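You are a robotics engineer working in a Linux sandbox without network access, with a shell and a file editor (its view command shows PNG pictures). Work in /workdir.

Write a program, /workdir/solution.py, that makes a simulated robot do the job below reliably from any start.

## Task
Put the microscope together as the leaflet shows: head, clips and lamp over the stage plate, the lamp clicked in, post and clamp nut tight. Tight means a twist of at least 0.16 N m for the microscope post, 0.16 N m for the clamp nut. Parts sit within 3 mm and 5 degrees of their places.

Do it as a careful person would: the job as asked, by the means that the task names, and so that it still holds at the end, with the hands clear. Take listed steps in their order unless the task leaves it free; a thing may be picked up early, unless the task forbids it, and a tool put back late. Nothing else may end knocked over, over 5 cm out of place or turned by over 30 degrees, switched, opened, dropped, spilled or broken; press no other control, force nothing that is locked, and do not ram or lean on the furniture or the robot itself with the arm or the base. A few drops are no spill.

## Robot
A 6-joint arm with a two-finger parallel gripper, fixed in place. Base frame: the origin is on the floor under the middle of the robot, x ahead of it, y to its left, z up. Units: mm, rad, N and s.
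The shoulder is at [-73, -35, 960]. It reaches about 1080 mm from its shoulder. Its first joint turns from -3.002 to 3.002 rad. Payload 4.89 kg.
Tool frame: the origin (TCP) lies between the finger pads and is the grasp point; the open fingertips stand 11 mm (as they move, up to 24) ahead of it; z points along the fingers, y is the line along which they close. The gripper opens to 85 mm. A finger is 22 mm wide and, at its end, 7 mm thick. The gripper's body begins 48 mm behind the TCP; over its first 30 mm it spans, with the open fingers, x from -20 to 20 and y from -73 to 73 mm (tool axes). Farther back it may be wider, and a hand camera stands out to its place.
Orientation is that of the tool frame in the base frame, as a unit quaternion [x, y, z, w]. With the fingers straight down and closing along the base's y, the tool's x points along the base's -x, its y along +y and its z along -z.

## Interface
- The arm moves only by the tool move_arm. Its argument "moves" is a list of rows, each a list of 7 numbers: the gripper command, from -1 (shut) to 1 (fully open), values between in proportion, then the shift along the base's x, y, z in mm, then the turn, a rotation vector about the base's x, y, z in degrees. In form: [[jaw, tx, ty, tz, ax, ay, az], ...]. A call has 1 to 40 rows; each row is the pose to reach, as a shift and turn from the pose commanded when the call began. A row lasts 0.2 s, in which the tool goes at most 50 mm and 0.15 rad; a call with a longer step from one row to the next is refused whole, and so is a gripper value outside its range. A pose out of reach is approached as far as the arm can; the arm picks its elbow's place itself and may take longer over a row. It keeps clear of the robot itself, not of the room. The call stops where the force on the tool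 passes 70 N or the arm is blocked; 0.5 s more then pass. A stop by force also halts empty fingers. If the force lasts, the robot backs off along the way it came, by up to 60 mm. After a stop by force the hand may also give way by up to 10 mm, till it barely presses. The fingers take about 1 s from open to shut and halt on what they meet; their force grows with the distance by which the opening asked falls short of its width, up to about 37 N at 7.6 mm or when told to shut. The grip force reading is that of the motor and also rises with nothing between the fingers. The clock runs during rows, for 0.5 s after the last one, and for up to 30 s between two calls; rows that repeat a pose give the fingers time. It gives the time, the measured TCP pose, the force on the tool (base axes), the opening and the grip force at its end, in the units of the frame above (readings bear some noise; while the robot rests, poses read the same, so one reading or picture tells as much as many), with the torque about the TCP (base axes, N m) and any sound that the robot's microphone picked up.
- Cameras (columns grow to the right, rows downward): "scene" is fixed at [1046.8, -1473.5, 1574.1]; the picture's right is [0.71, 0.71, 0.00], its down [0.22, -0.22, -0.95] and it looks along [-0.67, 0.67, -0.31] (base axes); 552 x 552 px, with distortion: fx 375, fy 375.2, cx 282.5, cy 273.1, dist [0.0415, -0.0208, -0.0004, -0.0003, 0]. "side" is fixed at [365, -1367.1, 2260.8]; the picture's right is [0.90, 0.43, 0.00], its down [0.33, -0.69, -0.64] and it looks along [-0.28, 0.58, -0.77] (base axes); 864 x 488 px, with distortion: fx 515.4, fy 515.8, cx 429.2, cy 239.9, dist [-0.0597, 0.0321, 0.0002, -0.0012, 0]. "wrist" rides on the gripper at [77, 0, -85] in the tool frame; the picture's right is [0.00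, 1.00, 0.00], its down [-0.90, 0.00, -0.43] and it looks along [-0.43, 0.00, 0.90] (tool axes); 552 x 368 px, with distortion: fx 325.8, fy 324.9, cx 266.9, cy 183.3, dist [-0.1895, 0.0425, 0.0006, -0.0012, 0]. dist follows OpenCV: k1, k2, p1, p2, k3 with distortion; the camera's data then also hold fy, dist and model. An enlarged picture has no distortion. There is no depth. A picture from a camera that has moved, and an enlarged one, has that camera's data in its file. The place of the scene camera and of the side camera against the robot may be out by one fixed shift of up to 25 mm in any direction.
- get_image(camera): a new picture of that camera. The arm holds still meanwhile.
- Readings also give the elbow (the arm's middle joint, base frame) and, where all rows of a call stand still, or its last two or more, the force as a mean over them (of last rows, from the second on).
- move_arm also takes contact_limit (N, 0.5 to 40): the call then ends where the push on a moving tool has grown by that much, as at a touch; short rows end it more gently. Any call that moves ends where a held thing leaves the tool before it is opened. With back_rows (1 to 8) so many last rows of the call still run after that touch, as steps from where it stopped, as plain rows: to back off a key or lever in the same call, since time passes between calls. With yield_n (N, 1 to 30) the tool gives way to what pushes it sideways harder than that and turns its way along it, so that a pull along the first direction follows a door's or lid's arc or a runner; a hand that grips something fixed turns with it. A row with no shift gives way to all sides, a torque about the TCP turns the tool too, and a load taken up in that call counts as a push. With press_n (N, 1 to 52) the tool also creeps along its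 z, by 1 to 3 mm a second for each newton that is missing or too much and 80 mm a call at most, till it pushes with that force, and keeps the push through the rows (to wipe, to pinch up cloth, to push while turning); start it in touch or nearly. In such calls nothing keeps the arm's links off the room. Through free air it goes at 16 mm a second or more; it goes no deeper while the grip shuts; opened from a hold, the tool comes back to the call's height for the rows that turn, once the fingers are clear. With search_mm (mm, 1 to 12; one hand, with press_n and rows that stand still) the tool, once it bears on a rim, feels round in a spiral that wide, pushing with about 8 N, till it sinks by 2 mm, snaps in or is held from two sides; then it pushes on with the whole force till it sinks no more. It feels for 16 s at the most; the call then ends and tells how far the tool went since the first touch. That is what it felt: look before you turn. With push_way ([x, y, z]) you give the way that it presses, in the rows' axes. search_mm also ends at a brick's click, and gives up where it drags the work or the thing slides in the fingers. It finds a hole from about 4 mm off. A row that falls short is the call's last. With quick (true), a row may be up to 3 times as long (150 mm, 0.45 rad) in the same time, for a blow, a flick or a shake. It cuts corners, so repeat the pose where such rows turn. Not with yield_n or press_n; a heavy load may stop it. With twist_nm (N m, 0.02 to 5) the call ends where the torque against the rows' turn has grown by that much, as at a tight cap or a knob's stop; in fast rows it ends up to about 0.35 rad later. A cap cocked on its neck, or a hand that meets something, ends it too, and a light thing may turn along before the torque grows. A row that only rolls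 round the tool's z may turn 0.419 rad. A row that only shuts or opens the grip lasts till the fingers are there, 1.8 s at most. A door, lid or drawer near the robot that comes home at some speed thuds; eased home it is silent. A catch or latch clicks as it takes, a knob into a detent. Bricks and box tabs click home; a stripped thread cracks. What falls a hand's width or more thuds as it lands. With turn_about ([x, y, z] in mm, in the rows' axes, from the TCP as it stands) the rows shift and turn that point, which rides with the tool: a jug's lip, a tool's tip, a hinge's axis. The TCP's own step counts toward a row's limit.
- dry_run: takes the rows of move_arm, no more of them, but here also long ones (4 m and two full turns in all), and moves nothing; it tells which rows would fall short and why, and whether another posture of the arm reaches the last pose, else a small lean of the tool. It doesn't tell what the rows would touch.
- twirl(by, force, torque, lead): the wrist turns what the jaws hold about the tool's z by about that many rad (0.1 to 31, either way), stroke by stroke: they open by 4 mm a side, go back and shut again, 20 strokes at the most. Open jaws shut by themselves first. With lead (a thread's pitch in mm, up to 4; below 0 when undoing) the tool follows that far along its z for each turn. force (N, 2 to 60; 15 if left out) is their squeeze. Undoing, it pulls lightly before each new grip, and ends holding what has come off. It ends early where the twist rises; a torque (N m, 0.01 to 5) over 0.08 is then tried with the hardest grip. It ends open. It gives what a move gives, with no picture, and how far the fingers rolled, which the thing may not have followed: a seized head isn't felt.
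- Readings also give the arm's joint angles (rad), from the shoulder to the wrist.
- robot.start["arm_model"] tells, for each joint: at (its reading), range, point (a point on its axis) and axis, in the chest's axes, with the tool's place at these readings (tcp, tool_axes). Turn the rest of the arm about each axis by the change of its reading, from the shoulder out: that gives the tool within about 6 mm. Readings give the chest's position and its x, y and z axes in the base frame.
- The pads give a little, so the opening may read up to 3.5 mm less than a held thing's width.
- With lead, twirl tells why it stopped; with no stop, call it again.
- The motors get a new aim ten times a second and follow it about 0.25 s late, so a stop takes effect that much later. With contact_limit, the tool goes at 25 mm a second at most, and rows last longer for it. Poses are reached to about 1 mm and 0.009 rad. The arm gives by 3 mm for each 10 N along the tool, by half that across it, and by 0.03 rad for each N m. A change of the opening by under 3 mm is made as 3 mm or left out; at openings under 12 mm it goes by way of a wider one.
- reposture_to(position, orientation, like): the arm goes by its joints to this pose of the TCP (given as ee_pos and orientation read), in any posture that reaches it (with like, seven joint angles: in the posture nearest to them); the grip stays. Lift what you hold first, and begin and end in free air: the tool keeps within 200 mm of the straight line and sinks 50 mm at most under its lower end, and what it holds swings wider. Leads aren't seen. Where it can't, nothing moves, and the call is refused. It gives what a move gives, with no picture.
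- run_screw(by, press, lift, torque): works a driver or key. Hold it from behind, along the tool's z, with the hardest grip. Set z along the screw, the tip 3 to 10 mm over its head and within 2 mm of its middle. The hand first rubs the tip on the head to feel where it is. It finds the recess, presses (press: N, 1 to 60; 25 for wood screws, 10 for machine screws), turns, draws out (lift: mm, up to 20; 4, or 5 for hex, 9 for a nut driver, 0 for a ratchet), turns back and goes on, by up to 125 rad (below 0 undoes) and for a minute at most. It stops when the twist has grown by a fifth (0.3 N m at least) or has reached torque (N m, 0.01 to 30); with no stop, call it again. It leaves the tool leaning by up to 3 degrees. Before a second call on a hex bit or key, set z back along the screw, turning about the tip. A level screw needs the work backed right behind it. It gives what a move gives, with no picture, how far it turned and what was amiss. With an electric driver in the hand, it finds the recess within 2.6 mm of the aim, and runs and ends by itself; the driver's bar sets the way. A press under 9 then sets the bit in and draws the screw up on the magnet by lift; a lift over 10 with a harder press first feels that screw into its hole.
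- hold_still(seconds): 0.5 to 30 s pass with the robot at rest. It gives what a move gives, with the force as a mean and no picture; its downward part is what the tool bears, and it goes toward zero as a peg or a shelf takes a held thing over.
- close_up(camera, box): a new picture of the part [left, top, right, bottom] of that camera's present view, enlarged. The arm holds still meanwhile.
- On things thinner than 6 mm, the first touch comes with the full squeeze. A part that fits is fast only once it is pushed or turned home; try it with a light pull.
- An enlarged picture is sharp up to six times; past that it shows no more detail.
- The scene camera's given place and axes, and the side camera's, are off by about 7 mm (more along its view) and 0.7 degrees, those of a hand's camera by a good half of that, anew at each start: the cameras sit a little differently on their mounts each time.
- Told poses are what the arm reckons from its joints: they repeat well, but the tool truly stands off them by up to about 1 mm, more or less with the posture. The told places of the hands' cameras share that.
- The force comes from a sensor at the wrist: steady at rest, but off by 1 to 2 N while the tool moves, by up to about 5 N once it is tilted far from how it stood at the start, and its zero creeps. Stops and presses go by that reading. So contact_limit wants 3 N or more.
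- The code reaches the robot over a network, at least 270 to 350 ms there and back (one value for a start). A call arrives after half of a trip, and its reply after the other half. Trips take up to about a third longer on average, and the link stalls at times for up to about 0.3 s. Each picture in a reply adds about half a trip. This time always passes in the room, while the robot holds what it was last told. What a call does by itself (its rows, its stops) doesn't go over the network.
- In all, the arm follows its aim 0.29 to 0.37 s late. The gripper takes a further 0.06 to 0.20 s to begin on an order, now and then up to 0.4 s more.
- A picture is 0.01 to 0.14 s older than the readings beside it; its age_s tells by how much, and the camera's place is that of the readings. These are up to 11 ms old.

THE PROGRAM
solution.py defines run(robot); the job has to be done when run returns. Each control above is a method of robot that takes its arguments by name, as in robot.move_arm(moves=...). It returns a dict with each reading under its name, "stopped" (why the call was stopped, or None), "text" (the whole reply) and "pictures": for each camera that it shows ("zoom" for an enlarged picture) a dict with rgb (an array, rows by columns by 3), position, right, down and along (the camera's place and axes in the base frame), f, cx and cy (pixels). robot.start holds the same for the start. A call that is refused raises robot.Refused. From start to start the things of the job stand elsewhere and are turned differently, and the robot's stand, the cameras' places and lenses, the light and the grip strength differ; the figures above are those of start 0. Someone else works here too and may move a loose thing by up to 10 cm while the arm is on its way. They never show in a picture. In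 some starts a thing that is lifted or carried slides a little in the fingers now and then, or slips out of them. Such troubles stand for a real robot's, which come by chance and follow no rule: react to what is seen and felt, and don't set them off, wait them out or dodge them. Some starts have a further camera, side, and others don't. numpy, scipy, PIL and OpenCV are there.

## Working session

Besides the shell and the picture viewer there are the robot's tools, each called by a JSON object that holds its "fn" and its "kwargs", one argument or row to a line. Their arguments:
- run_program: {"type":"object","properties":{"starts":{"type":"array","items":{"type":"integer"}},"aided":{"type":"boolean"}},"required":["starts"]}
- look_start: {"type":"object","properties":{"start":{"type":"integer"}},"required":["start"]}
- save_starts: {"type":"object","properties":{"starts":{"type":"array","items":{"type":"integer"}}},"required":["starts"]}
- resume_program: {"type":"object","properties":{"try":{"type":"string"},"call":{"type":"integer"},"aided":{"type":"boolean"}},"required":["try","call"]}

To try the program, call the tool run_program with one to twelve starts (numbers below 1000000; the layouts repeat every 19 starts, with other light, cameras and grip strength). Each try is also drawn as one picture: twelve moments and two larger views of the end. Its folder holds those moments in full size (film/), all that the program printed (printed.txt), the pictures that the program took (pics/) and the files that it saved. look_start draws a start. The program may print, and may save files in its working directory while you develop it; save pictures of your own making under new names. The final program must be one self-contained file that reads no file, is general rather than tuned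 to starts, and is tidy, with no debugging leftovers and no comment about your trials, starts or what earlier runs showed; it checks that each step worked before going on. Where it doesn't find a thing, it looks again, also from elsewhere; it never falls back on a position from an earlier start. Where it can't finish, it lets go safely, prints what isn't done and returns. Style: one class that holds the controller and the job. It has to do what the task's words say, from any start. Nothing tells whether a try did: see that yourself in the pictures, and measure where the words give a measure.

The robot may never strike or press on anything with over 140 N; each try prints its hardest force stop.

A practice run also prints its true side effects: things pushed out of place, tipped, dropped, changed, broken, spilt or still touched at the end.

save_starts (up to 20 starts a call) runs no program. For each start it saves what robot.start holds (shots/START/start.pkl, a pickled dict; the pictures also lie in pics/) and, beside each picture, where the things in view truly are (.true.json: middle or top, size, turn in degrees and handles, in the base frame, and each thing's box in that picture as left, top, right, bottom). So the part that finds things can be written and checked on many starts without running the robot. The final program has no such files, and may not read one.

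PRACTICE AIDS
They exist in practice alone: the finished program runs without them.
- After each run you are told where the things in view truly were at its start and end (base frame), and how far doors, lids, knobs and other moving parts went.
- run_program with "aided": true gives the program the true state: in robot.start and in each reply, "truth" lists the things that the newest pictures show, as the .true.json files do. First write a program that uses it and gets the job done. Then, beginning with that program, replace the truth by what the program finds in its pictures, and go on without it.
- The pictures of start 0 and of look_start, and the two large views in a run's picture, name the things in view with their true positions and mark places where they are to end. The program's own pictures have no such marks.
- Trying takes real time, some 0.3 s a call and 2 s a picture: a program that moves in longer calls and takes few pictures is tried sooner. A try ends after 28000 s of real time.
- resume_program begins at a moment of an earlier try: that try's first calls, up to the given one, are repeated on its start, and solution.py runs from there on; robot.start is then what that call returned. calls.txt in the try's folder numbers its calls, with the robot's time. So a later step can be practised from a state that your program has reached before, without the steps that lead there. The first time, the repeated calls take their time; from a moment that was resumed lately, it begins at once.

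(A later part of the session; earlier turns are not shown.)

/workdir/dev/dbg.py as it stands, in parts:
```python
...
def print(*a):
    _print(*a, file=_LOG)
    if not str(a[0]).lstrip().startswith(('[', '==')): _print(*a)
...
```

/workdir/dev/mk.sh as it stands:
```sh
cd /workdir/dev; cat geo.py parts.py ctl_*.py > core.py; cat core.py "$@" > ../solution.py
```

```bash
cd /workdir/dev; for s in 58 72 73 61; do echo "#### $s"; sed -n '/^== .*plate/,/^== .*clip 1/p' /workdir/runs/026_start$s/log.txt | cut -c1-130 | head -24; done
```

```text
#### 58
== [32] t=67 plate
[38] measure plate 0.78 [ 0.4 -0.4 -0. ] [-0.2  0.   0.3] at [163.4 791.1 754.5] tilt 0
[38] plan plate goal cost 3.7 lean (0 0) w 58 held 4.0 play 6 6
[41] before plate 0.70 [-0.6 -0.4 -0.4] [ -0.2   0.1 131.7] at [162.8 791.4 754.2] tilt 0
[42] down plate 0.00 [-0.2  0.2 -0.3] [ 0.2  0.2 -0.1] F=[ 0.4 -1.   0.5]
[44] shut plate 0.59 [ 0.1 -0.1  0.6] [-0.2 -1.4 -0. ] w=57.2
[47] grasp plate 0.69 [-0.2  0.2 -0.4] [0.5 1.7 0. ] w=57.2
[48] base foot 0.92 [-0.2 -0.4  0. ] [-0.  0. -0.] at [250.9 660.8 758.9] tilt 0
[49] touch plate 1.77 [0.4 0.  1.8] [-0.  -0.2  0.1] F=[0.9 0.4 0.9]
[56] measure plate 0.68 GOAL [ 0.1 -0.3  1.5] [  3.5  -0.1 100. ]
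[56] plan plate goal cost 8.2 lean (3 0) w 58 held 2.0 play 3.5 6
[59] before plate 0.86 [-0.3 -0.3 -0.8] [-0.7  2.9 30.8] at [233.6 642.5 762.8] tilt 0
[60] down plate 0.00 [-0.4 -1.   0.2] [ 0.4  0.1 -0. ] F=[ 0.4 -0.5  1.1]
plate: the fingers did not close on it as they should
[67] foot foot 0.98 [ 1.   1.1 -0. ] [-0.3  0.3  0. ] at [252.8 661.1 758.9] tilt 0
[71] measure plate 0.80 GOAL [-0.6 -0.6  0. ] [  0.9  -0.2 100. ]
[79] foot foot 0.97 [ 0. -0.  0.] [ 0. -0. -0.] at [252.8 661.  758.9] tilt 0
[79] inspect plate 0.81 GOAL [-0.3 -0.7 -0.4] [  2.7  -0.5 100. ]
== [79] t=190 clip 1
== [363] t=1126 plate
[367] measure plate 0.85 GOAL [-0.1 -0.9 -0.2] [  0.7  -0.  100. ]
== [367] t=1139 arm
[371] measure arm 0.73 GOAL [ 0.1  0.5 -0.6] [ 0.   0.3 -4.5]
[371] plan arm goal cost 1.7 lean (0 0) w 67 held 11.5 play 6 6
#### 72
== [32] t=73 plate
[38] measure plate 0.81 [0.1 0.1 1. ] [-0.  -0.2  0.1] at [159.3 717.8 754.5] tilt 0
[38] plan plate goal cost 3.7 lean (0 0) w 58 held 4.0 play 6 6
[41] before plate 0.72 [-0.2 -0.6 -0.4] [   0.2    0.1 -122.6] at [159.3 718.4 754.1] tilt 0
[42] down plate 0.00 [ 0.5 -0.3 -0.3] [0.1 0.1 0.1] F=[-0.2  0.2  1.1]
[44] shut plate 0.62 [-0.  -0.3  0.6] [-0.1 -1.   0.1] w=57.2
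[47] grasp plate 0.68 [-0.2  0.2 -0.4] [ 0.2  1.6 -0.1] w=57.2
[48] base foot 0.95 [-0.   0.1  0. ] [0.  0.  0.1] at [251.1 590.5 758.6] tilt 0
[49] touch plate 1.51 [-0.5  0.3  1.5] [ 0.2 -0.1  0.1] F=[-0.2  0.6  0.8]
[56] measure plate 0.78 GOAL [-0.6 -0.6  1.9] [ 1.6  1.  97.1]
[56] plan plate goal cost 5.9 lean (2 0) w 58 held 2.5 play 6 6
[59] before plate 0.83 [-0.3 -1.1 -1. ] [-1.2  1.2 56.1] at [233.4 571.8 762.9] tilt 0
[60] down plate 0.00 [ 0.4 -0.1 -0.7] [ 0.2  0.1 -0. ] F=[0.  0.2 0.6]
plate: the fingers did not close on it as they should
[67] foot foot 0.97 [-0.  0. -0.] [0.1 0.1 0. ] at [251.1 590.4 758.5] tilt 0
[71] measure plate 0.80 GOAL [0.3 0.4 1.2] [ 1.1  0.5 97.1]
[79] foot foot 0.98 [-0.3 -0.   0. ] [ 0.1  0.1 -0. ] at [250.9 590.6 758.6] tilt 0
[79] inspect plate 0.87 GOAL [ 0.   0.5 -0.1] [ 0.6 -0.3 97. ]
== [79] t=198 clip 1
#### 73
== [30] t=66 plate
[36] measure plate 0.79 [ 0.3  0.6 -0.9] [-0.1  0.1  0.2] at [620.  494.9 754.1] tilt 0
[36] plan plate goal cost 3.7 lean (0 0) w 58 held 4.0 play 6 6
[39] before plate 0.72 [0.  0.2 0. ] [-0.1  0.2 58.8] at [620.1 495.2 754.2] tilt 0
[40] down plate 0.00 [-0.2  0.6  0.2] [-0.2  0.3 -0.2] F=[-0.3  0.4 -0.6]
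[42] shut plate 0.62 [-0.3 -0.1  0.2] [-0.6 -1.4 -0.1] w=57.6
[45] grasp plate 0.67 [-0.2  0.3 -0.4] [0.6 1.4 0.2] w=57.6
[46] base foot 0.96 [ 0.3  0.1 -0. ] [-0.  -0.  -0.1] at [594.8 339.8 758.8] tilt 0
[47] touch plate 2.00 [0.3 0.4 2. ] [ 0.3 -0.1  0.1] F=[0.5 0.2 0.9]
[54] measure plate 0.71 GOAL [-0.1 -0.7  1.5] [  3.3  -0.3 102.1]
[54] plan plate goal cost 7.2 lean (3 0) w 58 held 2.0 play 6 6
[57] before plate 0.87 [-0.1 -0.5 -1.1] [-0.9  3.1 35.5] at [569.  339.7 762.6] tilt 0
[58] down plate 0.00 [0.2 0.5 0.4] [-0.1 -0.2  0.1] F=[-0.9  0.3  0.6]
plate: the fingers did not close on it as they should
[65] foot foot 0.98 [0.1 0.2 0. ] [-0.1 -0.2 -0. ] at [594.8 340.  758.8] tilt 0
[69] measure plate 0.67 GOAL [-0.  -0.1  1.8] [  4.6  -0.5 102. ]
[69] plan plate goal cost 8.0 lean (4 0) w 58 held 2.0 play 6 6
[72] before plate 0.89 [ 0.9 -0.2 -1.4] [  -4.3   -0.6 -146.7] at [570.5 340.1 762.6] tilt 1
[73] down plate 0.00 [-0.6 -0.   0.1] [-0.  -0.2 -0.1] F=[-0.2  0.6  0.2]
   [74] w=6.1 F=[-0.8 -0.7  3. ] stopped in row 1: the held thing left the tool; the commanded pose is now the measured one
plate: the fingers did not close on it as they should
[80] foot foot 0.98 [0.3 0.4 0. ] [-0.1 -0.2  0. ] at [595.  339.8 758.8] tilt 0
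[84] measure plate 0.70 GOAL [ 0.1 -0.2  1.5] [  3.9  -1.6 101.8]
[84] plan plate goal cost 9.7 lean (4 0) w 58 held 2.0 play 3.5 6
#### 61
== [30] t=67 plate
[36] measure plate 0.85 [ 0.2  1.  -1. ] [0.1 0.1 0.1] at [264.2 801.5 755.3] tilt 0
[36] plan plate goal cost 3.9 lean (0 1) w 58 held 4.0 play 6 6
[39] before plate 0.75 [-0.6 -0.6 -0.2] [-0.2  0.1 70.2] at [264.4 800.7 755. ] tilt 0
[40] down plate 0.00 [-0.3 -0.2  0.4] [-0.3  0.   0.1] F=[-0.8 -0.5  0.1]
[42] shut plate 0.66 [0.3 0.4 1. ] [ 0.1 -1.8  0.1] w=57.5
[45] grasp plate 0.70 [ 0.1  0.  -0.8] [ 0.1  2.1 -0. ] w=57.5
[46] base foot 0.96 [-0.4 -0.6  0. ] [-0.  0.  0.] at [356.6 625.3 759. ] tilt 1
[47] touch plate 2.67 [-0.2  0.   2.7] [-0.1  0.  -0.2] F=[-0.4  0.1  0.8]
   [48] w=57.3 F=[0.6 1.8 0.5] the tool went since the first touch: [-0.3, -0.7, 0.2] | stopped in row 8: it sank and bears again,
[48] felt plate 2.57 [-0.8  0.   2.6] [-0.1 -0.6  1.7] F=[0.6 1.8 0.5]
[55] foot foot 0.83 [ 0.2 -0.5  0. ] [-0.6  0.1  0. ] at [357.  624.9 759. ] tilt 0
[59] measure plate 0.85 GOAL [-0.1 -0.3  1.6] [  1.8  -1.7 102.7]
== [59] t=154 clip 1
== [477] t=1418 plate
[481] measure plate 0.73 GOAL [ 0.7 -1.5  1.8] [  0.5  -0.1 102.8]
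plate: there is no way to grip it
[485] foot foot 0.89 [-0.3 -1.3 -0. ] [ 0.  0. -0.] at [357.  624.7 759. ] tilt 0
[489] measure plate 0.72 GOAL [ 1.1 -0.7  1.8] [  0.4   0.  102.8]
[497] foot foot 0.95 [-0.7  1.1  0. ] [-0.   0.   0.1] at [357.3 625.9 759. ] tilt 0
[497] inspect lamp 0.79 GOAL [-0.1 -0.6  0.4] [-1.1 -0.   0.6]
[497] inspect post 0.78 GOAL [ 0.8 -0.2 -0.6] [ 0.3 -0.8 -0. ]
[497] inspect ring 0.95 GOAL [ 0.5 -0.1 -0.1] [ -2.5  -1.7 101.2]
[497] inspect nut 0.89 GOAL [ 0.1 -0.1 -0.7] [-0.5 -0.2 -0. ]
```

```bash
cd /workdir/dev; sed -n 260,268p /workdir/runs/026_start73/calls.txt; cat > r6.py <<'EOF'


def run(robot):
    def show(t):
        r = robot.close_up(camera='wrist', box=[0, 0, 552, 368]) if False else robot.get_image(camera='scene')
        print(t, [(x['name'][-5:], x['yaw']) for x in r['truth'] if any(k in x['name'] for k in ('foot', 'post'))])
        return r
    show(robot.start['wrist_torque'])
    r = robot.move_arm(moves=[[-1, 0, 0, 0, 0, 0, 0]] * 2)
    show(f"{r['wrist_torque']} {r['gripper_width']} {r['grasp_force']}")
    for k in range(20):
        r = robot.move_arm(moves=[[-1, 0, 0, 0, 0, 0, -1.5 * i] for i in (1, 2, 2, 2)])
        show(f"{np.degrees(r['joint angles'][-1]):.1f} {r['wrist_torque']} {r['contact_force']} {r['gripper_width']}")
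EOF
sh mk.sh dbg.py r6.py
```

```text
260 643.1 s move_arm
261 706.8 s twirl
262 751.1 s twirl
263 753.1 s move_arm
264 755.0 s move_arm
265 756.8 s move_arm
266 758.6 s move_arm
267 760.6 s move_arm
268 762.4 s move_arm
```

{"fn": "resume_program", "kwargs": {
  "try": "026_start73",
  "call": 263,
  "aided": true
}}

```text
start 73: the program ran to its end; ended at 804 s after 43 calls; force stops 0; side effects: ms post is still touched; picture: runs/027_start73/film.png
truly, at the start (base frame, mm): round stage plate middle [620.0, 495.0, 754.0], turned -90.0 degrees; stage clip middle [534.0, 518.0, 758.0], turned -73.0 degrees; stage clip middle [526.0, 472.0, 758.0], turned -90.0 degrees; stop ring middle [560.0, 575.0, 750.0], turned -90.0 degrees; focus arm middle [579.0, 660.0, 764.0], turned -90.0 degrees; microscope head middle [599.0, 42.0, 797.0], turned -100.0 degrees; eyepiece middle [535.0, 195.0, 766.0], turned -100.0 degrees; eyepiece middle [505.0, 41.0, 766.0], turned -12.0 degrees; spot lamp middle [647.0, 107.0, 753.0], turned -106.0 degrees; microscope post middle [630.0, 575.0, 811.0], turned -90.0 degrees; clamp nut middle [503.0, 575.0, 753.0], turned -90.0 degrees; blue parts tray middle [575.0, 102.0, 748.0], turned -100.0 degrees
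truly, at the end (base frame, mm): round stage plate middle [570.0, 340.0, 762.0], turned -107.0 degrees; stage clip middle [590.0, 362.0, 763.0], turned -91.0 degrees; stage clip middle [589.0, 319.0, 763.0], turned -90.0 degrees; stop ring middle [560.0, 575.0, 750.0], turned -90.0 degrees; focus arm middle [579.0, 660.0, 764.0], turned -90.0 degrees; microscope head middle [518.0, 123.0, 797.0], turned 90.0 degrees; eyepiece middle [535.0, 195.0, 766.0], turned -100.0 degrees; eyepiece middle [505.0, 41.0, 766.0], turned -12.0 degrees; spot lamp middle [609.0, 304.0, 788.0], turned -91.0 degrees; microscope post middle [653.0, 340.0, 833.0], turned -106.0 degrees; clamp nut middle [503.0, 575.0, 753.0], turned -90.0 degrees; microscope foot middle [595.0, 341.0, 759.0], turned -90.0 degrees; microscope leaflet middle [874.0, 289.0, 873.0], turned -108.0 degrees; blue parts tray middle [575.0, 580.0, 748.0], turned -90.0 degrees; blue parts tray middle [575.0, 102.0, 748.0], turned -100.0 degrees; brown mailer front wall middle [694.0, 370.0, 561.0], turned to 0.0 degrees (shut 90.0, open 0.0)
truly, parts that move: brown mailer front wall turns from 90 (shut) to 0 (open) degrees: 0 at the start, 0 to 0 on the way, 0 at the end; brown mailer right front ear turns from 90 (shut) to 0 (open) degrees: -0 at the start, -0 to -0 on the way, -0 at the end; brown mailer right inner wall turns from 90 (shut) to 0 (open) degrees: 0 at the start, 0 to 0 on the way, 0 at the end; brown mailer right outer wall turns from 90 (shut) to 0 (open) degrees: 0 at the start, 0 to 0 on the way, 0 at the end
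8.9 [-0.1, 0.11, 0.19] [-1.0, 0.1, -1.0] 20.0 [(' post', -102.0), (' foot', -90.0)]
11.8 [0.03, 0.05, 0.15] [-0.5, -0.3, -0.7] 20.0 [(' post', -102.0), (' foot', -90.0)]
14.9 [-0.14, 0.02, 0.14] [0.5, 0.6, -0.8] 19.5 [(' post', -102.0), (' foot', -90.0)]
17.8 [0.0, 0.15, 0.14] [0.9, -0.1, -0.4] 19.5 [(' post', -102.0), (' foot', -90.0)]
20.7 [0.07, 0.09, 0.19] [0.5, -0.7, 0.3] 19.5 [(' post', -102.0), (' foot', -90.0)]
23.9 [-0.02, 0.08, 0.27] [2.2, -0.4, -1.0] 19.5 [(' post', -102.0), (' foot', -90.0)]
26.5 [-0.03, 0.06, 0.3] [0.5, -0.3, -0.1] 19.5 [(' post', -105.0), (' foot', -90.0)]
29.6 [-0.08, 0.09, 0.26] [0.8, 0.2, -0.9] 20.0 [(' post', -106.0), (' foot', -90.0)]
33.0 [0.01, -0.07, 0.22] [-0.3, -0.4, -0.5] 20.0 [(' post', -106.0), (' foot', -90.0)]
35.9 [0.02, 0.07, 0.17] [0.6, -0.5, -0.1] 20.0 [(' post', -106.0), (' foot', -90.0)]
38.8 [0.03, 0.01, 0.15] [0.2, -0.6, -1.5] 20.0 [(' post', -106.0), (' foot', -90.0)]
41.9 [-0.06, 0.17, 0.15] [1.0, 0.0, 0.2] 19.5 [(' post', -106.0), (' foot', -90.0)]
44.7 [0.01, 0.11, 0.14] [1.7, -0.8, -0.5] 19.5 [(' post', -106.0), (' foot', -90.0)]
47.7 [0.1, 0.16, 0.21] [0.9, -0.9, -0.5] 19.5 [(' post', -106.0), (' foot', -90.0)]
50.7 [0.06, 0.06, 0.28] [2.6, -3.1, -0.6] 19.5 [(' post', -106.0), (' foot', -90.0)]
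54.0 [-0.01, 0.06, 0.04] [0.6, -0.8, -0.1] 20.0 [(' post', -106.0), (' foot', -90.0)]
56.9 [0.04, 0.16, 0.22] [0.7, -0.4, 0.0] 20.0 [(' post', -106.0), (' foot', -90.0)]
59.9 [0.0, 0.03, 0.18] [0.1, -0.3, -0.8] 20.0 [(' post', -106.0), (' foot', -90.0)]
63.0 [0.05, 0.1, 0.15] [0.6, -0.5, -0.2] 20.0 [(' post', -106.0), (' foot', -90.0)]
65.9 [-0.01, 0.06, 0.18] [0.3, 0.0, -1.0] 19.5 [(' post', -106.0), (' foot', -90.0)]
```

```bash
cd /workdir/dev; head -4 /workdir/runs/027_start73/log.txt; for s in 57 58 72; do echo "#### $s"; grep -h "twist\|twirl\|measure arm.*GOAL\|inspect arm\|turned arm\|^==\|^arm" /workdir/runs/026_start$s/log.txt | cut -c1-110 | sed -n '/post/,$p' | grep -v "^   \[" | awk '/twist None/ {printf "%.2f ", $4; next} {print}' | head -24; done
```

```text
[0.01, 0.17, 0.02] [(' post', -102.0), (' foot', -90.0)]
[0.06, 0.1, 0.02] 20.0 30.8 [(' post', -102.0), (' foot', -90.0)]
8.9 [-0.1, 0.11, 0.19] [-1.0, 0.1, -1.0] 20.0 [(' post', -102.0), (' foot', -90.0)]
11.8 [0.03, 0.05, 0.15] [-0.5, -0.3, -0.7] 20.0 [(' post', -102.0), (' foot', -90.0)]
#### 57
== [180] t=394 post
[198] twirl post 2.76 [ 1.3 -0.4  2.3] [ -0.1  -1.  150.3] F=[0.2 0.7 0.3]
[199] twirl post 2.26 [0.3 0.4 2.8] [  0.3  -0.5 -21.6] F=[0.1 0.9 0.4]
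0.13 0.17 0.20 0.21 0.15 0.14 0.11 0.10 0.10 0.15 0.20 0.23 0.17 0.13 == [222] t=574 ring
== [251] t=644 arm
[280] measure arm 0.73 GOAL [1.  0.1 0.2] [ 1.4  0.3 -1. ]
== [280] t=711 nut
[299] twirl nut 7.19 [-0.1 -0.1  0. ] [ 0.3  0.4 14.7] F=[-0.3  0.4  0.5]
0.02 0.04 0.03 0.04 0.04 0.04 0.03 0.04 0.02 0.04 0.04 0.05 0.05 0.05 [317] twirl nut 3.80 [1.  0.4 3.4] [ -0.9  -0.9 152. ] F=[-0.4  0.6  0.2]
[318] twirl nut 0.99 [ 1.4 -0.1  6.2] [ -0.2  -0.3 152.2] F=[0.2 1.  0.4]
[319] twirl nut 0.19 [1.  0.4 7. ] [ 0.7 -0.4 32.5] F=[-0.1  0.8  0.6]
0.18 0.21 0.25 0.26 [344] inspect arm 0.36 GOAL [0.8 1.3 0.9] [ 2.   2.3 -2.3]
== [344] t=1012 plate
== [348] t=1024 arm
[352] measure arm 0.75 GOAL [1.1 0.2 0.3] [ 0.1  0.2 -6.4]
[359] turned arm 0.00 [ 0.7 -0.1 -0.2] [-0.1  0.2 -0.4] F=[ 1.3 -0.8  0.5]
[366] measure arm 0.70 GOAL [1.4 0.1 0.2] [ 0.   0.1 -0.5]
== [366] t=1067 nut
[377] twirl nut -0.10 [-0.7 -0.1  0. ] [ 0.   0.8 -0.4] F=[0.2 0.8 0.9]
0.13 0.20 0.22 0.24 0.24 0.23 0.33 [401] inspect arm 0.30 GOAL [0.4 0.7 0.2] [ 1.   2.  -0.7]
== [401] t=1146 plate
== [405] t=1159 arm
[409] measure arm 0.76 GOAL [ 1.1 -0.1 -0.3] [ -0.1   0.2 -10.2]
[416] turned arm 0.00 [ 0.8 -0.2 -0. ] [-0.1  0.2 -0.5] F=[0.7 0.  0. ]
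#### 58
== [199] t=482 post
[217] twirl post 5.84 [0.3 0.1 0.9] [ -0.4   0.2 -21.4] F=[ 0.5 -0.5  0.5]
[218] twirl post 5.34 [-0.1 -0.2  1.4] [ -0.5   0.4 -11.3] F=[ 0.2 -0.1  0.3]
0.03 0.01 0.02 0.02 0.04 0.02 0.00 0.01 0.00 0.02 0.02 0.00 0.00 0.02 [236] twirl post 3.34 [-0.2  0.1  3.4] [ 0.1 -0.3 -6.2] F=[ 0.6 -1.3  0.2]
0.24 0.29 == [247] t=708 ring
== [276] t=779 arm
[305] measure arm 0.71 GOAL [ 0.3  0.6 -0.1] [ 1.2  0.3 -1. ]
== [305] t=845 nut
[321] twirl nut 7.18 [-0.3  0.   0. ] [-0.4 -0.3 15. ] F=[ 0.2 -0.3  0.3]
0.03 0.02 0.03 -0.02 0.00 -0.01 0.01 0.00 -0.01 0.00 0.02 0.00 0.02 0.03 [339] twirl nut 4.49 [0.5 0.2 2.7] [ -0.1   0.5 162.4] F=[0.9 0.3 0.4]
[340] twirl nut 2.39 [0.1 0.7 4.8] [ -0.6  -0.8 162.2] F=[ 1.5 -0.7  0.6]
[341] twirl nut 1.59 [0.1 0.8 5.6] [ 0.8  0.  34.1] F=[ 0.9 -0.2  0.2]
0.12 0.15 0.16 0.21 0.27 [363] inspect arm 0.70 GOAL [ 0.8  0.3 -0.9] [-0.2  0.1 -4.7]
== [363] t=1126 plate
== [367] t=1139 arm
[371] measure arm 0.73 GOAL [ 0.1  0.5 -0.6] [ 0.   0.3 -4.5]
[378] turned arm 0.00 [ 0.5  0.4 -0.7] [-0.1  0.6 -0.5] F=[0.1 2.5 1.1]
[385] measure arm 0.72 GOAL [ 0.1  0.6 -0.4] [-0.   0.4 -0.4]
== [385] t=1180 nut
[396] twirl nut -0.22 [-0.4  0.2 -0.2] [ 1.   0.6 -0.3] F=[ 0.8 -0.6  0.5]
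0.27 [414] inspect arm 0.71 GOAL [ 0.5  0.4 -0.6] [-0.1  0.3 -3.2]
== [414] t=1247 arm
[418] measure arm 0.72 GOAL [ 0.5  0.5 -0.2] [ 0.2  0.2 -3.2]
[425] turned arm 0.00 [ 0.   0.4 -0.7] [-0.2  0.4 -0.9] F=[ 2.1 -1.2  0.9]
#### 72
== [200] t=475 post
[218] twirl post 4.08 [0.6 0.5 1.4] [ 0.4 -0.7 -1.9] F=[-0.3  0.4 -0.1]
[219] twirl post 3.40 [ 0.1 -0.1  2.1] [ 0.6 -1.2 41.8] F=[-0.5 -0.2  0.4]
0.21 0.26 == [230] t=647 ring
== [254] t=700 arm
[278] measure arm 0.73 GOAL [-0.4  0.3  0.1] [1.2 0.3 0.2]
== [278] t=758 nut
[294] twirl nut 7.57 [-0.1 -0.3  0. ] [-1.   0.2 13.9] F=[-0.4  0.1  0.5]
0.02 0.03 0.02 0.03 0.02 0.04 0.02 0.03 0.03 0.04 0.01 0.02 0.04 0.01 [312] twirl nut 5.57 [0.1 0.1 2. ] [ -1.   -0.3 141.6] F=[-0.4  0.2  0.7]
[313] twirl nut 2.57 [-0.1  0.   5. ] [ -0.4   0.1 141.7] F=[-0.5 -0.1  0. ]
[314] twirl nut 1.26 [ 0.1 -0.1  6.3] [-0.2 -0.5 36.2] F=[-0.2  0.3 -0.2]
0.11 0.20 0.23 0.24 0.23 0.28 [337] inspect arm 0.30 GOAL [-0.4  0.8  1. ] [ 1.8  1.  -0. ]
== [337] t=1050 arm
[341] measure arm 0.78 GOAL [-0.1  0.3  0.1] [ -0.    0.5 -12.6]
[348] turned arm 0.00 [-0.3  0.1 -0.1] [-0.3  0.4 -0.3] F=[ 0.  -0.3  0.4]
[355] measure arm 0.74 GOAL [-0.1  0.2  0.6] [ 0.   0.3 -0.5]
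== [355] t=1091 nut
[366] twirl nut 0.38 [-0.3  0.4 -0.1] [ 1.   0.8 -0.7] F=[-0.4 -0.2  0.3]
0.26 [384] inspect arm 0.32 GOAL [-0.5  0.4  0.1] [ 0.3  1.8 -1. ]
== [384] t=1162 arm
[388] measure arm 0.79 GOAL [0.  0.4 0.4] [ 0.   0.4 -9.4]
[395] turned arm 0.00 [-0.1  0.3 -0.1] [-0.2  0.5 -0.3] F=[-2.8  1.8  0.6]
[402] measure arm 0.73 GOAL [0.1 0.2 0.6] [ 0.1  0.4 -0.4]
== [402] t=1202 nut
```

```bash
cd /workdir/dev; sed -n 341,347p /workdir/runs/026_start73/calls.txt; cat > r6.py <<'EOF'


def run(robot):
    def show(t):
        r = robot.get_image(camera='scene')
        print(t, [(x['name'][-5:], x['yaw']) for x in r['truth'] if any(k in x['name'] for k in ('foot', 'post', 'ring', 'arm', 'nut'))])
        return r
    show(robot.start['wrist_torque'])
    r = robot.move_arm(moves=[[-1, 0, 0, 0, 0, 0, 0]] * 2)
    show(f"{r['wrist_torque']} {r['gripper_width']} {r['grasp_force']}")
    for k in range(16):
        r = robot.move_arm(moves=[[-1, 0, 0, 0, 0, 0, -1.5 * i] for i in (1, 2, 2, 2)])
        show(f"{np.degrees(r['joint angles'][-1]):.1f} {r['wrist_torque'][2]} {r['gripper_width']}")
EOF
sh mk.sh dbg.py r6.py
```

```text
341 988.2 s twirl
342 1053.2 s twirl
343 1091.2 s twirl
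344 1093.8 s move_arm
345 1095.8 s move_arm
346 1097.6 s move_arm
347 1099.4 s move_arm
```

{"fn": "resume_program", "kwargs": {
  "try": "026_start73",
  "call": 344,
  "aided": true
}}

```text
start 73: the program ran to its end; ended at 1135 s after 35 calls; force stops 0; side effects: ms knob is still touched; picture: runs/028_start73/film.png
truly, at the start (base frame, mm): round stage plate middle [620.0, 495.0, 754.0], turned -90.0 degrees; stage clip middle [534.0, 518.0, 758.0], turned -73.0 degrees; stage clip middle [526.0, 472.0, 758.0], turned -90.0 degrees; stop ring middle [560.0, 575.0, 750.0], turned -90.0 degrees; focus arm middle [579.0, 660.0, 764.0], turned -90.0 degrees; microscope head middle [599.0, 42.0, 797.0], turned -100.0 degrees; eyepiece middle [535.0, 195.0, 766.0], turned -100.0 degrees; eyepiece middle [505.0, 41.0, 766.0], turned -12.0 degrees; spot lamp middle [647.0, 107.0, 753.0], turned -106.0 degrees; microscope post middle [630.0, 575.0, 811.0], turned -90.0 degrees; clamp nut middle [503.0, 575.0, 753.0], turned -90.0 degrees; blue parts tray middle [575.0, 102.0, 748.0], turned -100.0 degrees
truly, at the end (base frame, mm): round stage plate middle [570.0, 340.0, 762.0], turned -107.0 degrees; stage clip middle [590.0, 361.0, 763.0], turned -91.0 degrees; stage clip middle [590.0, 319.0, 763.0], turned -90.0 degrees; stop ring middle [653.0, 340.0, 842.0], turned -129.0 degrees; focus arm middle [606.0, 345.0, 868.0], turned -96.0 degrees; microscope head middle [518.0, 123.0, 797.0], turned 90.0 degrees; eyepiece middle [535.0, 195.0, 766.0], turned -100.0 degrees; eyepiece middle [505.0, 41.0, 766.0], turned -12.0 degrees; spot lamp middle [609.0, 304.0, 788.0], turned -91.0 degrees; microscope post middle [653.0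, 340.0, 833.0], turned -107.0 degrees; clamp nut middle [653.0, 340.0, 897.0], turned 138.0 degrees; microscope foot middle [595.0, 340.0, 759.0], turned -90.0 degrees; microscope leaflet middle [874.0, 289.0, 873.0], turned -108.0 degrees; blue parts tray middle [575.0, 580.0, 748.0], turned -90.0 degrees; blue parts tray middle [575.0, 102.0, 748.0], turned -100.0 degrees; brown mailer front wall middle [694.0, 370.0, 561.0], turned to 0.0 degrees (shut 90.0, open 0.0)
truly, parts that move: brown mailer front wall turns from 90 (shut) to 0 (open) degrees: 0 at the start, 0 to 0 on the way, 0 at the end; brown mailer right front ear turns from 90 (shut) to 0 (open) degrees: -0 at the start, -0 to -0 on the way, -0 at the end
9.1 0.1 29.6 [(' ring', -125.0), ('s arm', -91.0), (' post', -102.0), ('p nut', 167.0), (' foot', -90.0)]
12.1 0.14 29.6 [(' ring', -125.0), ('s arm', -91.0), (' post', -102.0), ('p nut', 164.0), (' foot', -90.0)]
15.1 0.12 29.6 [(' ring', -125.0), ('s arm', -91.0), (' post', -102.0), ('p nut', 162.0), (' foot', -90.0)]
18.0 0.06 29.1 [(' ring', -125.0), ('s arm', -91.0), (' post', -102.0), ('p nut', 162.0), (' foot', -90.0)]
21.3 0.14 29.1 [(' ring', -125.0), ('s arm', -91.0), (' post', -102.0), ('p nut', 160.0), (' foot', -90.0)]
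24.3 0.18 29.1 [(' ring', -125.0), ('s arm', -91.0), (' post', -102.0), ('p nut', 158.0), (' foot', -90.0)]
26.9 0.19 28.8 [(' ring', -125.0), ('s arm', -91.0), (' post', -102.0), (' foot', -90.0)]
29.9 0.23 28.8 [(' ring', -125.0), ('s arm', -91.0), (' post', -102.0), (' foot', -90.0)]
32.8 0.22 28.8 [(' ring', -125.0), ('s arm', -91.0), (' post', -102.0), (' foot', -90.0)]
35.9 0.27 29.1 [(' ring', -127.0), ('s arm', -94.0), (' post', -105.0), (' foot', -90.0)]
38.9 0.27 29.1 [(' ring', -129.0), ('s arm', -96.0), (' post', -107.0), (' foot', -90.0)]
41.8 0.32 29.1 [(' ring', -129.0), ('s arm', -96.0), (' post', -107.0), (' foot', -90.0)]
44.6 0.36 29.1 [(' ring', -129.0), ('s arm', -96.0), (' post', -107.0), (' foot', -90.0)]
47.5 0.4 29.1 [(' ring', -129.0), ('s arm', -96.0), (' post', -107.0), (' foot', -90.0)]
50.7 0.36 29.6 [(' ring', -129.0), ('s arm', -96.0), (' post', -107.0), (' foot', -90.0)]
53.8 0.38 29.6 [(' ring', -129.0), ('s arm', -96.0), (' post', -107.0), (' foot', -90.0)]
```

```bash
cd /workdir/dev; cat > r6.py <<'EOF'


def run(robot):
    def show(t):
        r = robot.get_image(camera='scene')
        print(t, [(x['name'][-5:], x['yaw']) for x in r['truth'] if any(k in x['name'] for k in ('foot', 'post'))])
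        return r
    def roll(deg, n, jaw=-1, **o):
        r = robot.move_arm(moves=[[jaw, 0, 0, 0, 0, 0, -deg * (i + 1) / n] for i in range(n)], **o)
        show(f"roll {deg} in {n}: {np.degrees(r['joint angles'][-1]):.1f} {r['wrist_torque'][2]} {r['gripper_width']} {r['stopped']}")
    def jaws(j): robot.move_arm(moves=[[j, 0, 0, 0, 0, 0, 0]] * 2)
    jaws(-1)
    roll(24, 2)
    roll(24, 2)
    for k in range(8): roll(-2, 2)
    for k in range(14): roll(2, 2)
EOF
sh mk.sh dbg.py r6.py
```

```text
(no output)
```

{"fn": "resume_program", "kwargs": {
  "try": "026_start73",
  "call": 263,
  "aided": true
}}

```text
start 73: the program ran to its end; ended at 803 s after 49 calls; force stops 0; side effects: ms post is still touched; picture: runs/029_start73/film.png
truly, at the start (base frame, mm): round stage plate middle [620.0, 495.0, 754.0], turned -90.0 degrees; stage clip middle [534.0, 518.0, 758.0], turned -73.0 degrees; stage clip middle [526.0, 472.0, 758.0], turned -90.0 degrees; stop ring middle [560.0, 575.0, 750.0], turned -90.0 degrees; focus arm middle [579.0, 660.0, 764.0], turned -90.0 degrees; microscope head middle [599.0, 42.0, 797.0], turned -100.0 degrees; eyepiece middle [535.0, 195.0, 766.0], turned -100.0 degrees; eyepiece middle [505.0, 41.0, 766.0], turned -12.0 degrees; spot lamp middle [647.0, 107.0, 753.0], turned -106.0 degrees; microscope post middle [630.0, 575.0, 811.0], turned -90.0 degrees; clamp nut middle [503.0, 575.0, 753.0], turned -90.0 degrees; blue parts tray middle [575.0, 102.0, 748.0], turned -100.0 degrees
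truly, at the end (base frame, mm): round stage plate middle [570.0, 340.0, 762.0], turned -107.0 degrees; stage clip middle [590.0, 362.0, 763.0], turned -91.0 degrees; stage clip middle [589.0, 319.0, 763.0], turned -90.0 degrees; stop ring middle [560.0, 575.0, 750.0], turned -90.0 degrees; focus arm middle [579.0, 660.0, 764.0], turned -90.0 degrees; microscope head middle [518.0, 123.0, 797.0], turned 90.0 degrees; eyepiece middle [535.0, 195.0, 766.0], turned -100.0 degrees; eyepiece middle [505.0, 41.0, 766.0], turned -12.0 degrees; spot lamp middle [609.0, 304.0, 788.0], turned -91.0 degrees; microscope post middle [653.0, 340.0, 833.0], turned -106.0 degrees; clamp nut middle [503.0, 575.0, 753.0], turned -90.0 degrees; microscope foot middle [595.0, 341.0, 759.0], turned -90.0 degrees; microscope leaflet middle [874.0, 289.0, 873.0], turned -108.0 degrees; blue parts tray middle [575.0, 580.0, 748.0], turned -90.0 degrees; blue parts tray middle [575.0, 102.0, 748.0], turned -100.0 degrees; brown mailer front wall middle [694.0, 370.0, 561.0], turned to 0.0 degrees (shut 90.0, open 0.0)
truly, parts that move: brown mailer front wall turns from 90 (shut) to 0 (open) degrees: 0 at the start, 0 to 0 on the way, 0 at the end
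roll 24 in 2: 30.0 0.2 20.0 None [(' post', -103.0), (' foot', -90.0)]
roll 24 in 2: 53.8 0.2 20.0 None [(' post', -104.0), (' foot', -90.0)]
roll -2 in 2: 52.6 -0.15 20.0 None [(' post', -104.0), (' foot', -90.0)]
roll -2 in 2: 50.5 -0.12 20.0 None [(' post', -104.0), (' foot', -90.0)]
roll -2 in 2: 48.4 -0.13 19.5 None [(' post', -104.0), (' foot', -90.0)]
roll -2 in 2: 46.3 -0.12 19.5 None [(' post', -104.0), (' foot', -90.0)]
roll -2 in 2: 44.4 -0.16 19.5 None [(' post', -104.0), (' foot', -90.0)]
roll -2 in 2: 42.5 -0.2 19.5 None [(' post', -104.0), (' foot', -90.0)]
roll -2 in 2: 40.7 -0.23 19.5 None [(' post', -104.0), (' foot', -90.0)]
roll -2 in 2: 38.8 -0.29 19.5 None [(' post', -104.0), (' foot', -90.0)]
roll 2 in 2: 40.1 0.18 19.5 None [(' post', -104.0), (' foot', -90.0)]
roll 2 in 2: 42.0 0.16 19.5 None [(' post', -104.0), (' foot', -90.0)]
roll 2 in 2: 44.0 0.17 19.5 None [(' post', -104.0), (' foot', -90.0)]
roll 2 in 2: 45.8 0.24 19.5 None [(' post', -104.0), (' foot', -90.0)]
roll 2 in 2: 47.7 0.32 19.5 None [(' post', -105.0), (' foot', -90.0)]
roll 2 in 2: 49.8 0.3 19.5 None [(' post', -106.0), (' foot', -90.0)]
roll 2 in 2: 51.8 0.25 20.0 None [(' post', -106.0), (' foot', -90.0)]
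roll 2 in 2: 53.5 0.23 20.0 None [(' post', -106.0), (' foot', -90.0)]
roll 2 in 2: 55.9 0.21 20.0 None [(' post', -106.0), (' foot', -90.0)]
roll 2 in 2: 57.7 0.19 20.0 None [(' post', -106.0), (' foot', -90.0)]
roll 2 in 2: 60.0 0.18 20.0 None [(' post', -106.0), (' foot', -90.0)]
roll 2 in 2: 62.0 0.16 20.0 None [(' post', -106.0), (' foot', -90.0)]
roll 2 in 2: 64.1 0.17 20.0 None [(' post', -106.0), (' foot', -90.0)]
roll 2 in 2: 65.7 0.19 19.5 None [(' post', -106.0), (' foot', -90.0)]
```

```bash
cat /workdir/runs/029_start73/log.txt
```

```text
roll 24 in 2: 30.0 0.2 20.0 None [(' post', -103.0), (' foot', -90.0)]
roll 24 in 2: 53.8 0.2 20.0 None [(' post', -104.0), (' foot', -90.0)]
roll -2 in 2: 52.6 -0.15 20.0 None [(' post', -104.0), (' foot', -90.0)]
roll -2 in 2: 50.5 -0.12 20.0 None [(' post', -104.0), (' foot', -90.0)]
roll -2 in 2: 48.4 -0.13 19.5 None [(' post', -104.0), (' foot', -90.0)]
roll -2 in 2: 46.3 -0.12 19.5 None [(' post', -104.0), (' foot', -90.0)]
roll -2 in 2: 44.4 -0.16 19.5 None [(' post', -104.0), (' foot', -90.0)]
roll -2 in 2: 42.5 -0.2 19.5 None [(' post', -104.0), (' foot', -90.0)]
roll -2 in 2: 40.7 -0.23 19.5 None [(' post', -104.0), (' foot', -90.0)]
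roll -2 in 2: 38.8 -0.29 19.5 None [(' post', -104.0), (' foot', -90.0)]
roll 2 in 2: 40.1 0.18 19.5 None [(' post', -104.0), (' foot', -90.0)]
roll 2 in 2: 42.0 0.16 19.5 None [(' post', -104.0), (' foot', -90.0)]
roll 2 in 2: 44.0 0.17 19.5 None [(' post', -104.0), (' foot', -90.0)]
roll 2 in 2: 45.8 0.24 19.5 None [(' post', -104.0), (' foot', -90.0)]
roll 2 in 2: 47.7 0.32 19.5 None [(' post', -105.0), (' foot', -90.0)]
roll 2 in 2: 49.8 0.3 19.5 None [(' post', -106.0), (' foot', -90.0)]
roll 2 in 2: 51.8 0.25 20.0 None [(' post', -106.0), (' foot', -90.0)]
roll 2 in 2: 53.5 0.23 20.0 None [(' post', -106.0), (' foot', -90.0)]
roll 2 in 2: 55.9 0.21 20.0 None [(' post', -106.0), (' foot', -90.0)]
roll 2 in 2: 57.7 0.19 20.0 None [(' post', -106.0), (' foot', -90.0)]
roll 2 in 2: 60.0 0.18 20.0 None [(' post', -106.0), (' foot', -90.0)]
roll 2 in 2: 62.0 0.16 20.0 None [(' post', -106.0), (' foot', -90.0)]
roll 2 in 2: 64.1 0.17 20.0 None [(' post', -106.0), (' foot', -90.0)]
roll 2 in 2: 65.7 0.19 19.5 None [(' post', -106.0), (' foot', -90.0)]
```

```bash
cd /workdir/dev; sed -n 217,224p /workdir/runs/026_start72/calls.txt; cat > r6.py <<'EOF'


def run(robot):
    def show(t):
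        r = robot.get_image(camera='scene')
        print(t, [(x['name'][-5:], x['yaw']) for x in r['truth'] if any(k in x['name'] for k in ('foot', 'post'))])
        return r
    def roll(deg, n, jaw=-1, **o):
        r = robot.move_arm(moves=[[jaw, 0, 0, 0, 0, 0, -deg * (i + 1) / n] for i in range(n)], **o)
        show(f"roll {deg} in {n}: {np.degrees(r['joint angles'][-1]):.1f} {r['wrist_torque'][2]} {r['gripper_width']} {r['grasp_force']} {r['stopped']}")
    def jaws(j): robot.move_arm(moves=[[j, 0, 0, 0, 0, 0, 0]] * 2)
    show(robot.start['wrist_torque'])
    jaws(-1)
    for k in range(20): roll(3, 2)
EOF
sh mk.sh dbg.py r6.py
```

```text
217 509.9 s move_arm
218 573.0 s twirl
219 625.1 s twirl
220 627.8 s move_arm
221 629.8 s move_arm
222 631.6 s move_arm
223 633.4 s move_arm
224 635.3 s move_arm
```

{"fn": "resume_program", "kwargs": {
  "try": "026_start72",
  "call": 220,
  "aided": true
}}

```text
start 72: the program ran to its end; ended at 671 s after 42 calls; force stops 0; side effects: ms post is still touched; picture: runs/030_start72/film.png
truly, at the start (base frame, mm): round stage plate middle [159.0, 718.0, 754.0], turned -45.0 degrees; stage clip middle [96.0, 640.0, 752.0], turned -49.0 degrees; stage clip middle [109.0, 635.0, 758.0], turned -45.0 degrees; stop ring middle [67.0, 747.0, 750.0], turned 75.0 degrees; focus arm middle [14.0, 806.0, 764.0], turned -45.0 degrees; microscope head middle [486.0, 395.0, 797.0], turned -50.0 degrees; eyepiece middle [328.0, 446.0, 766.0], turned -50.0 degrees; eyepiece middle [417.0, 333.0, 766.0], turned 82.0 degrees; spot lamp middle [355.0, 386.0, 752.0], turned -175.0 degrees; microscope post middle [110.0, 781.0, 811.0], turned -45.0 degrees; clamp nut middle [20.0, 692.0, 753.0],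 turned -45.0 degrees; blue parts tray middle [67.0, 746.0, 748.0], turned -45.0 degrees
truly, at the end (base frame, mm): round stage plate middle [234.0, 573.0, 762.0], turned -70.0 degrees; stage clip middle [262.0, 572.0, 763.0], turned -45.0 degrees; stage clip middle [232.0, 602.0, 763.0], turned -46.0 degrees; stop ring middle [67.0, 747.0, 750.0], turned 75.0 degrees; focus arm middle [14.0, 806.0, 764.0], turned -45.0 degrees; microscope head middle [486.0, 395.0, 797.0], turned -50.0 degrees; eyepiece middle [328.0, 446.0, 766.0], turned -50.0 degrees; eyepiece middle [417.0, 333.0, 766.0], turned 82.0 degrees; spot lamp middle [287.0, 575.0, 788.0], turned -46.0 degrees; microscope post middle [292.0, 632.0, 833.0], turned -58.0 degrees; clamp nut middle [20.0, 692.0, 753.0], turned -45.0 degrees; microscope foot middle [251.0, 591.0, 759.0], turned -45.0 degrees; microscope leaflet middle [481.0, 774.0, 873.0], turned -34.0 degrees; blue parts tray middle [67.0, 746.0, 748.0], turned -45.0 degrees; blue parts tray middle [425.0, 416.0, 748.0], turned -50.0 degrees
roll 3 in 2: 8.9 0.2 20.0 29.0 None [(' post', -45.0), (' foot', -45.0)]
roll 3 in 2: 12.2 0.24 20.0 28.3 None [(' post', -48.0), (' foot', -45.0)]
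roll 3 in 2: 15.1 0.23 20.0 28.6 None [(' post', -48.0), (' foot', -45.0)]
roll 3 in 2: 18.5 0.16 20.0 28.6 None [(' post', -48.0), (' foot', -45.0)]
roll 3 in 2: 21.1 0.18 20.0 28.7 None [(' post', -48.0), (' foot', -45.0)]
roll 3 in 2: 24.2 0.15 19.5 29.0 None [(' post', -48.0), (' foot', -45.0)]
roll 3 in 2: 27.2 0.18 19.5 29.0 None [(' post', -48.0), (' foot', -45.0)]
roll 3 in 2: 29.9 0.22 19.5 29.1 None [(' post', -48.0), (' foot', -45.0)]
roll 3 in 2: 33.2 0.31 19.5 28.7 None [(' post', -51.0), (' foot', -45.0)]
roll 3 in 2: 35.9 0.3 19.5 28.3 None [(' post', -54.0), (' foot', -45.0)]
roll 3 in 2: 38.8 0.32 19.5 28.4 None [(' post', -57.0), (' foot', -45.0)]
roll 3 in 2: 41.8 0.34 19.5 29.3 None [(' post', -58.0), (' foot', -45.0)]
roll 3 in 2: 45.1 0.26 20.0 29.2 None [(' post', -58.0), (' foot', -45.0)]
roll 3 in 2: 48.2 0.23 20.0 29.2 None [(' post', -58.0), (' foot', -45.0)]
roll 3 in 2: 51.1 0.21 20.0 28.8 None [(' post', -58.0), (' foot', -45.0)]
roll 3 in 2: 54.2 0.16 20.0 28.8 None [(' post', -58.0), (' foot', -45.0)]
roll 3 in 2: 57.3 0.16 19.5 28.3 None [(' post', -58.0), (' foot', -45.0)]
roll 3 in 2: 60.2 0.19 19.5 29.5 None [(' post', -58.0), (' foot', -45.0)]
roll 3 in 2: 62.9 0.27 19.5 28.3 None [(' post', -58.0), (' foot', -45.0)]
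roll 3 in 2: 66.0 0.27 20.0 29.0 None [(' post', -58.0), (' foot', -45.0)]
```

```bash
head -3 /workdir/runs/030_start72/log.txt
```

```text
[-0.03, -0.01, 0.0] [(' post', -43.0), (' foot', -45.0)]
roll 3 in 2: 8.9 0.2 20.0 29.0 None [(' post', -45.0), (' foot', -45.0)]
roll 3 in 2: 12.2 0.24 20.0 28.3 None [(' post', -48.0), (' foot', -45.0)]
```

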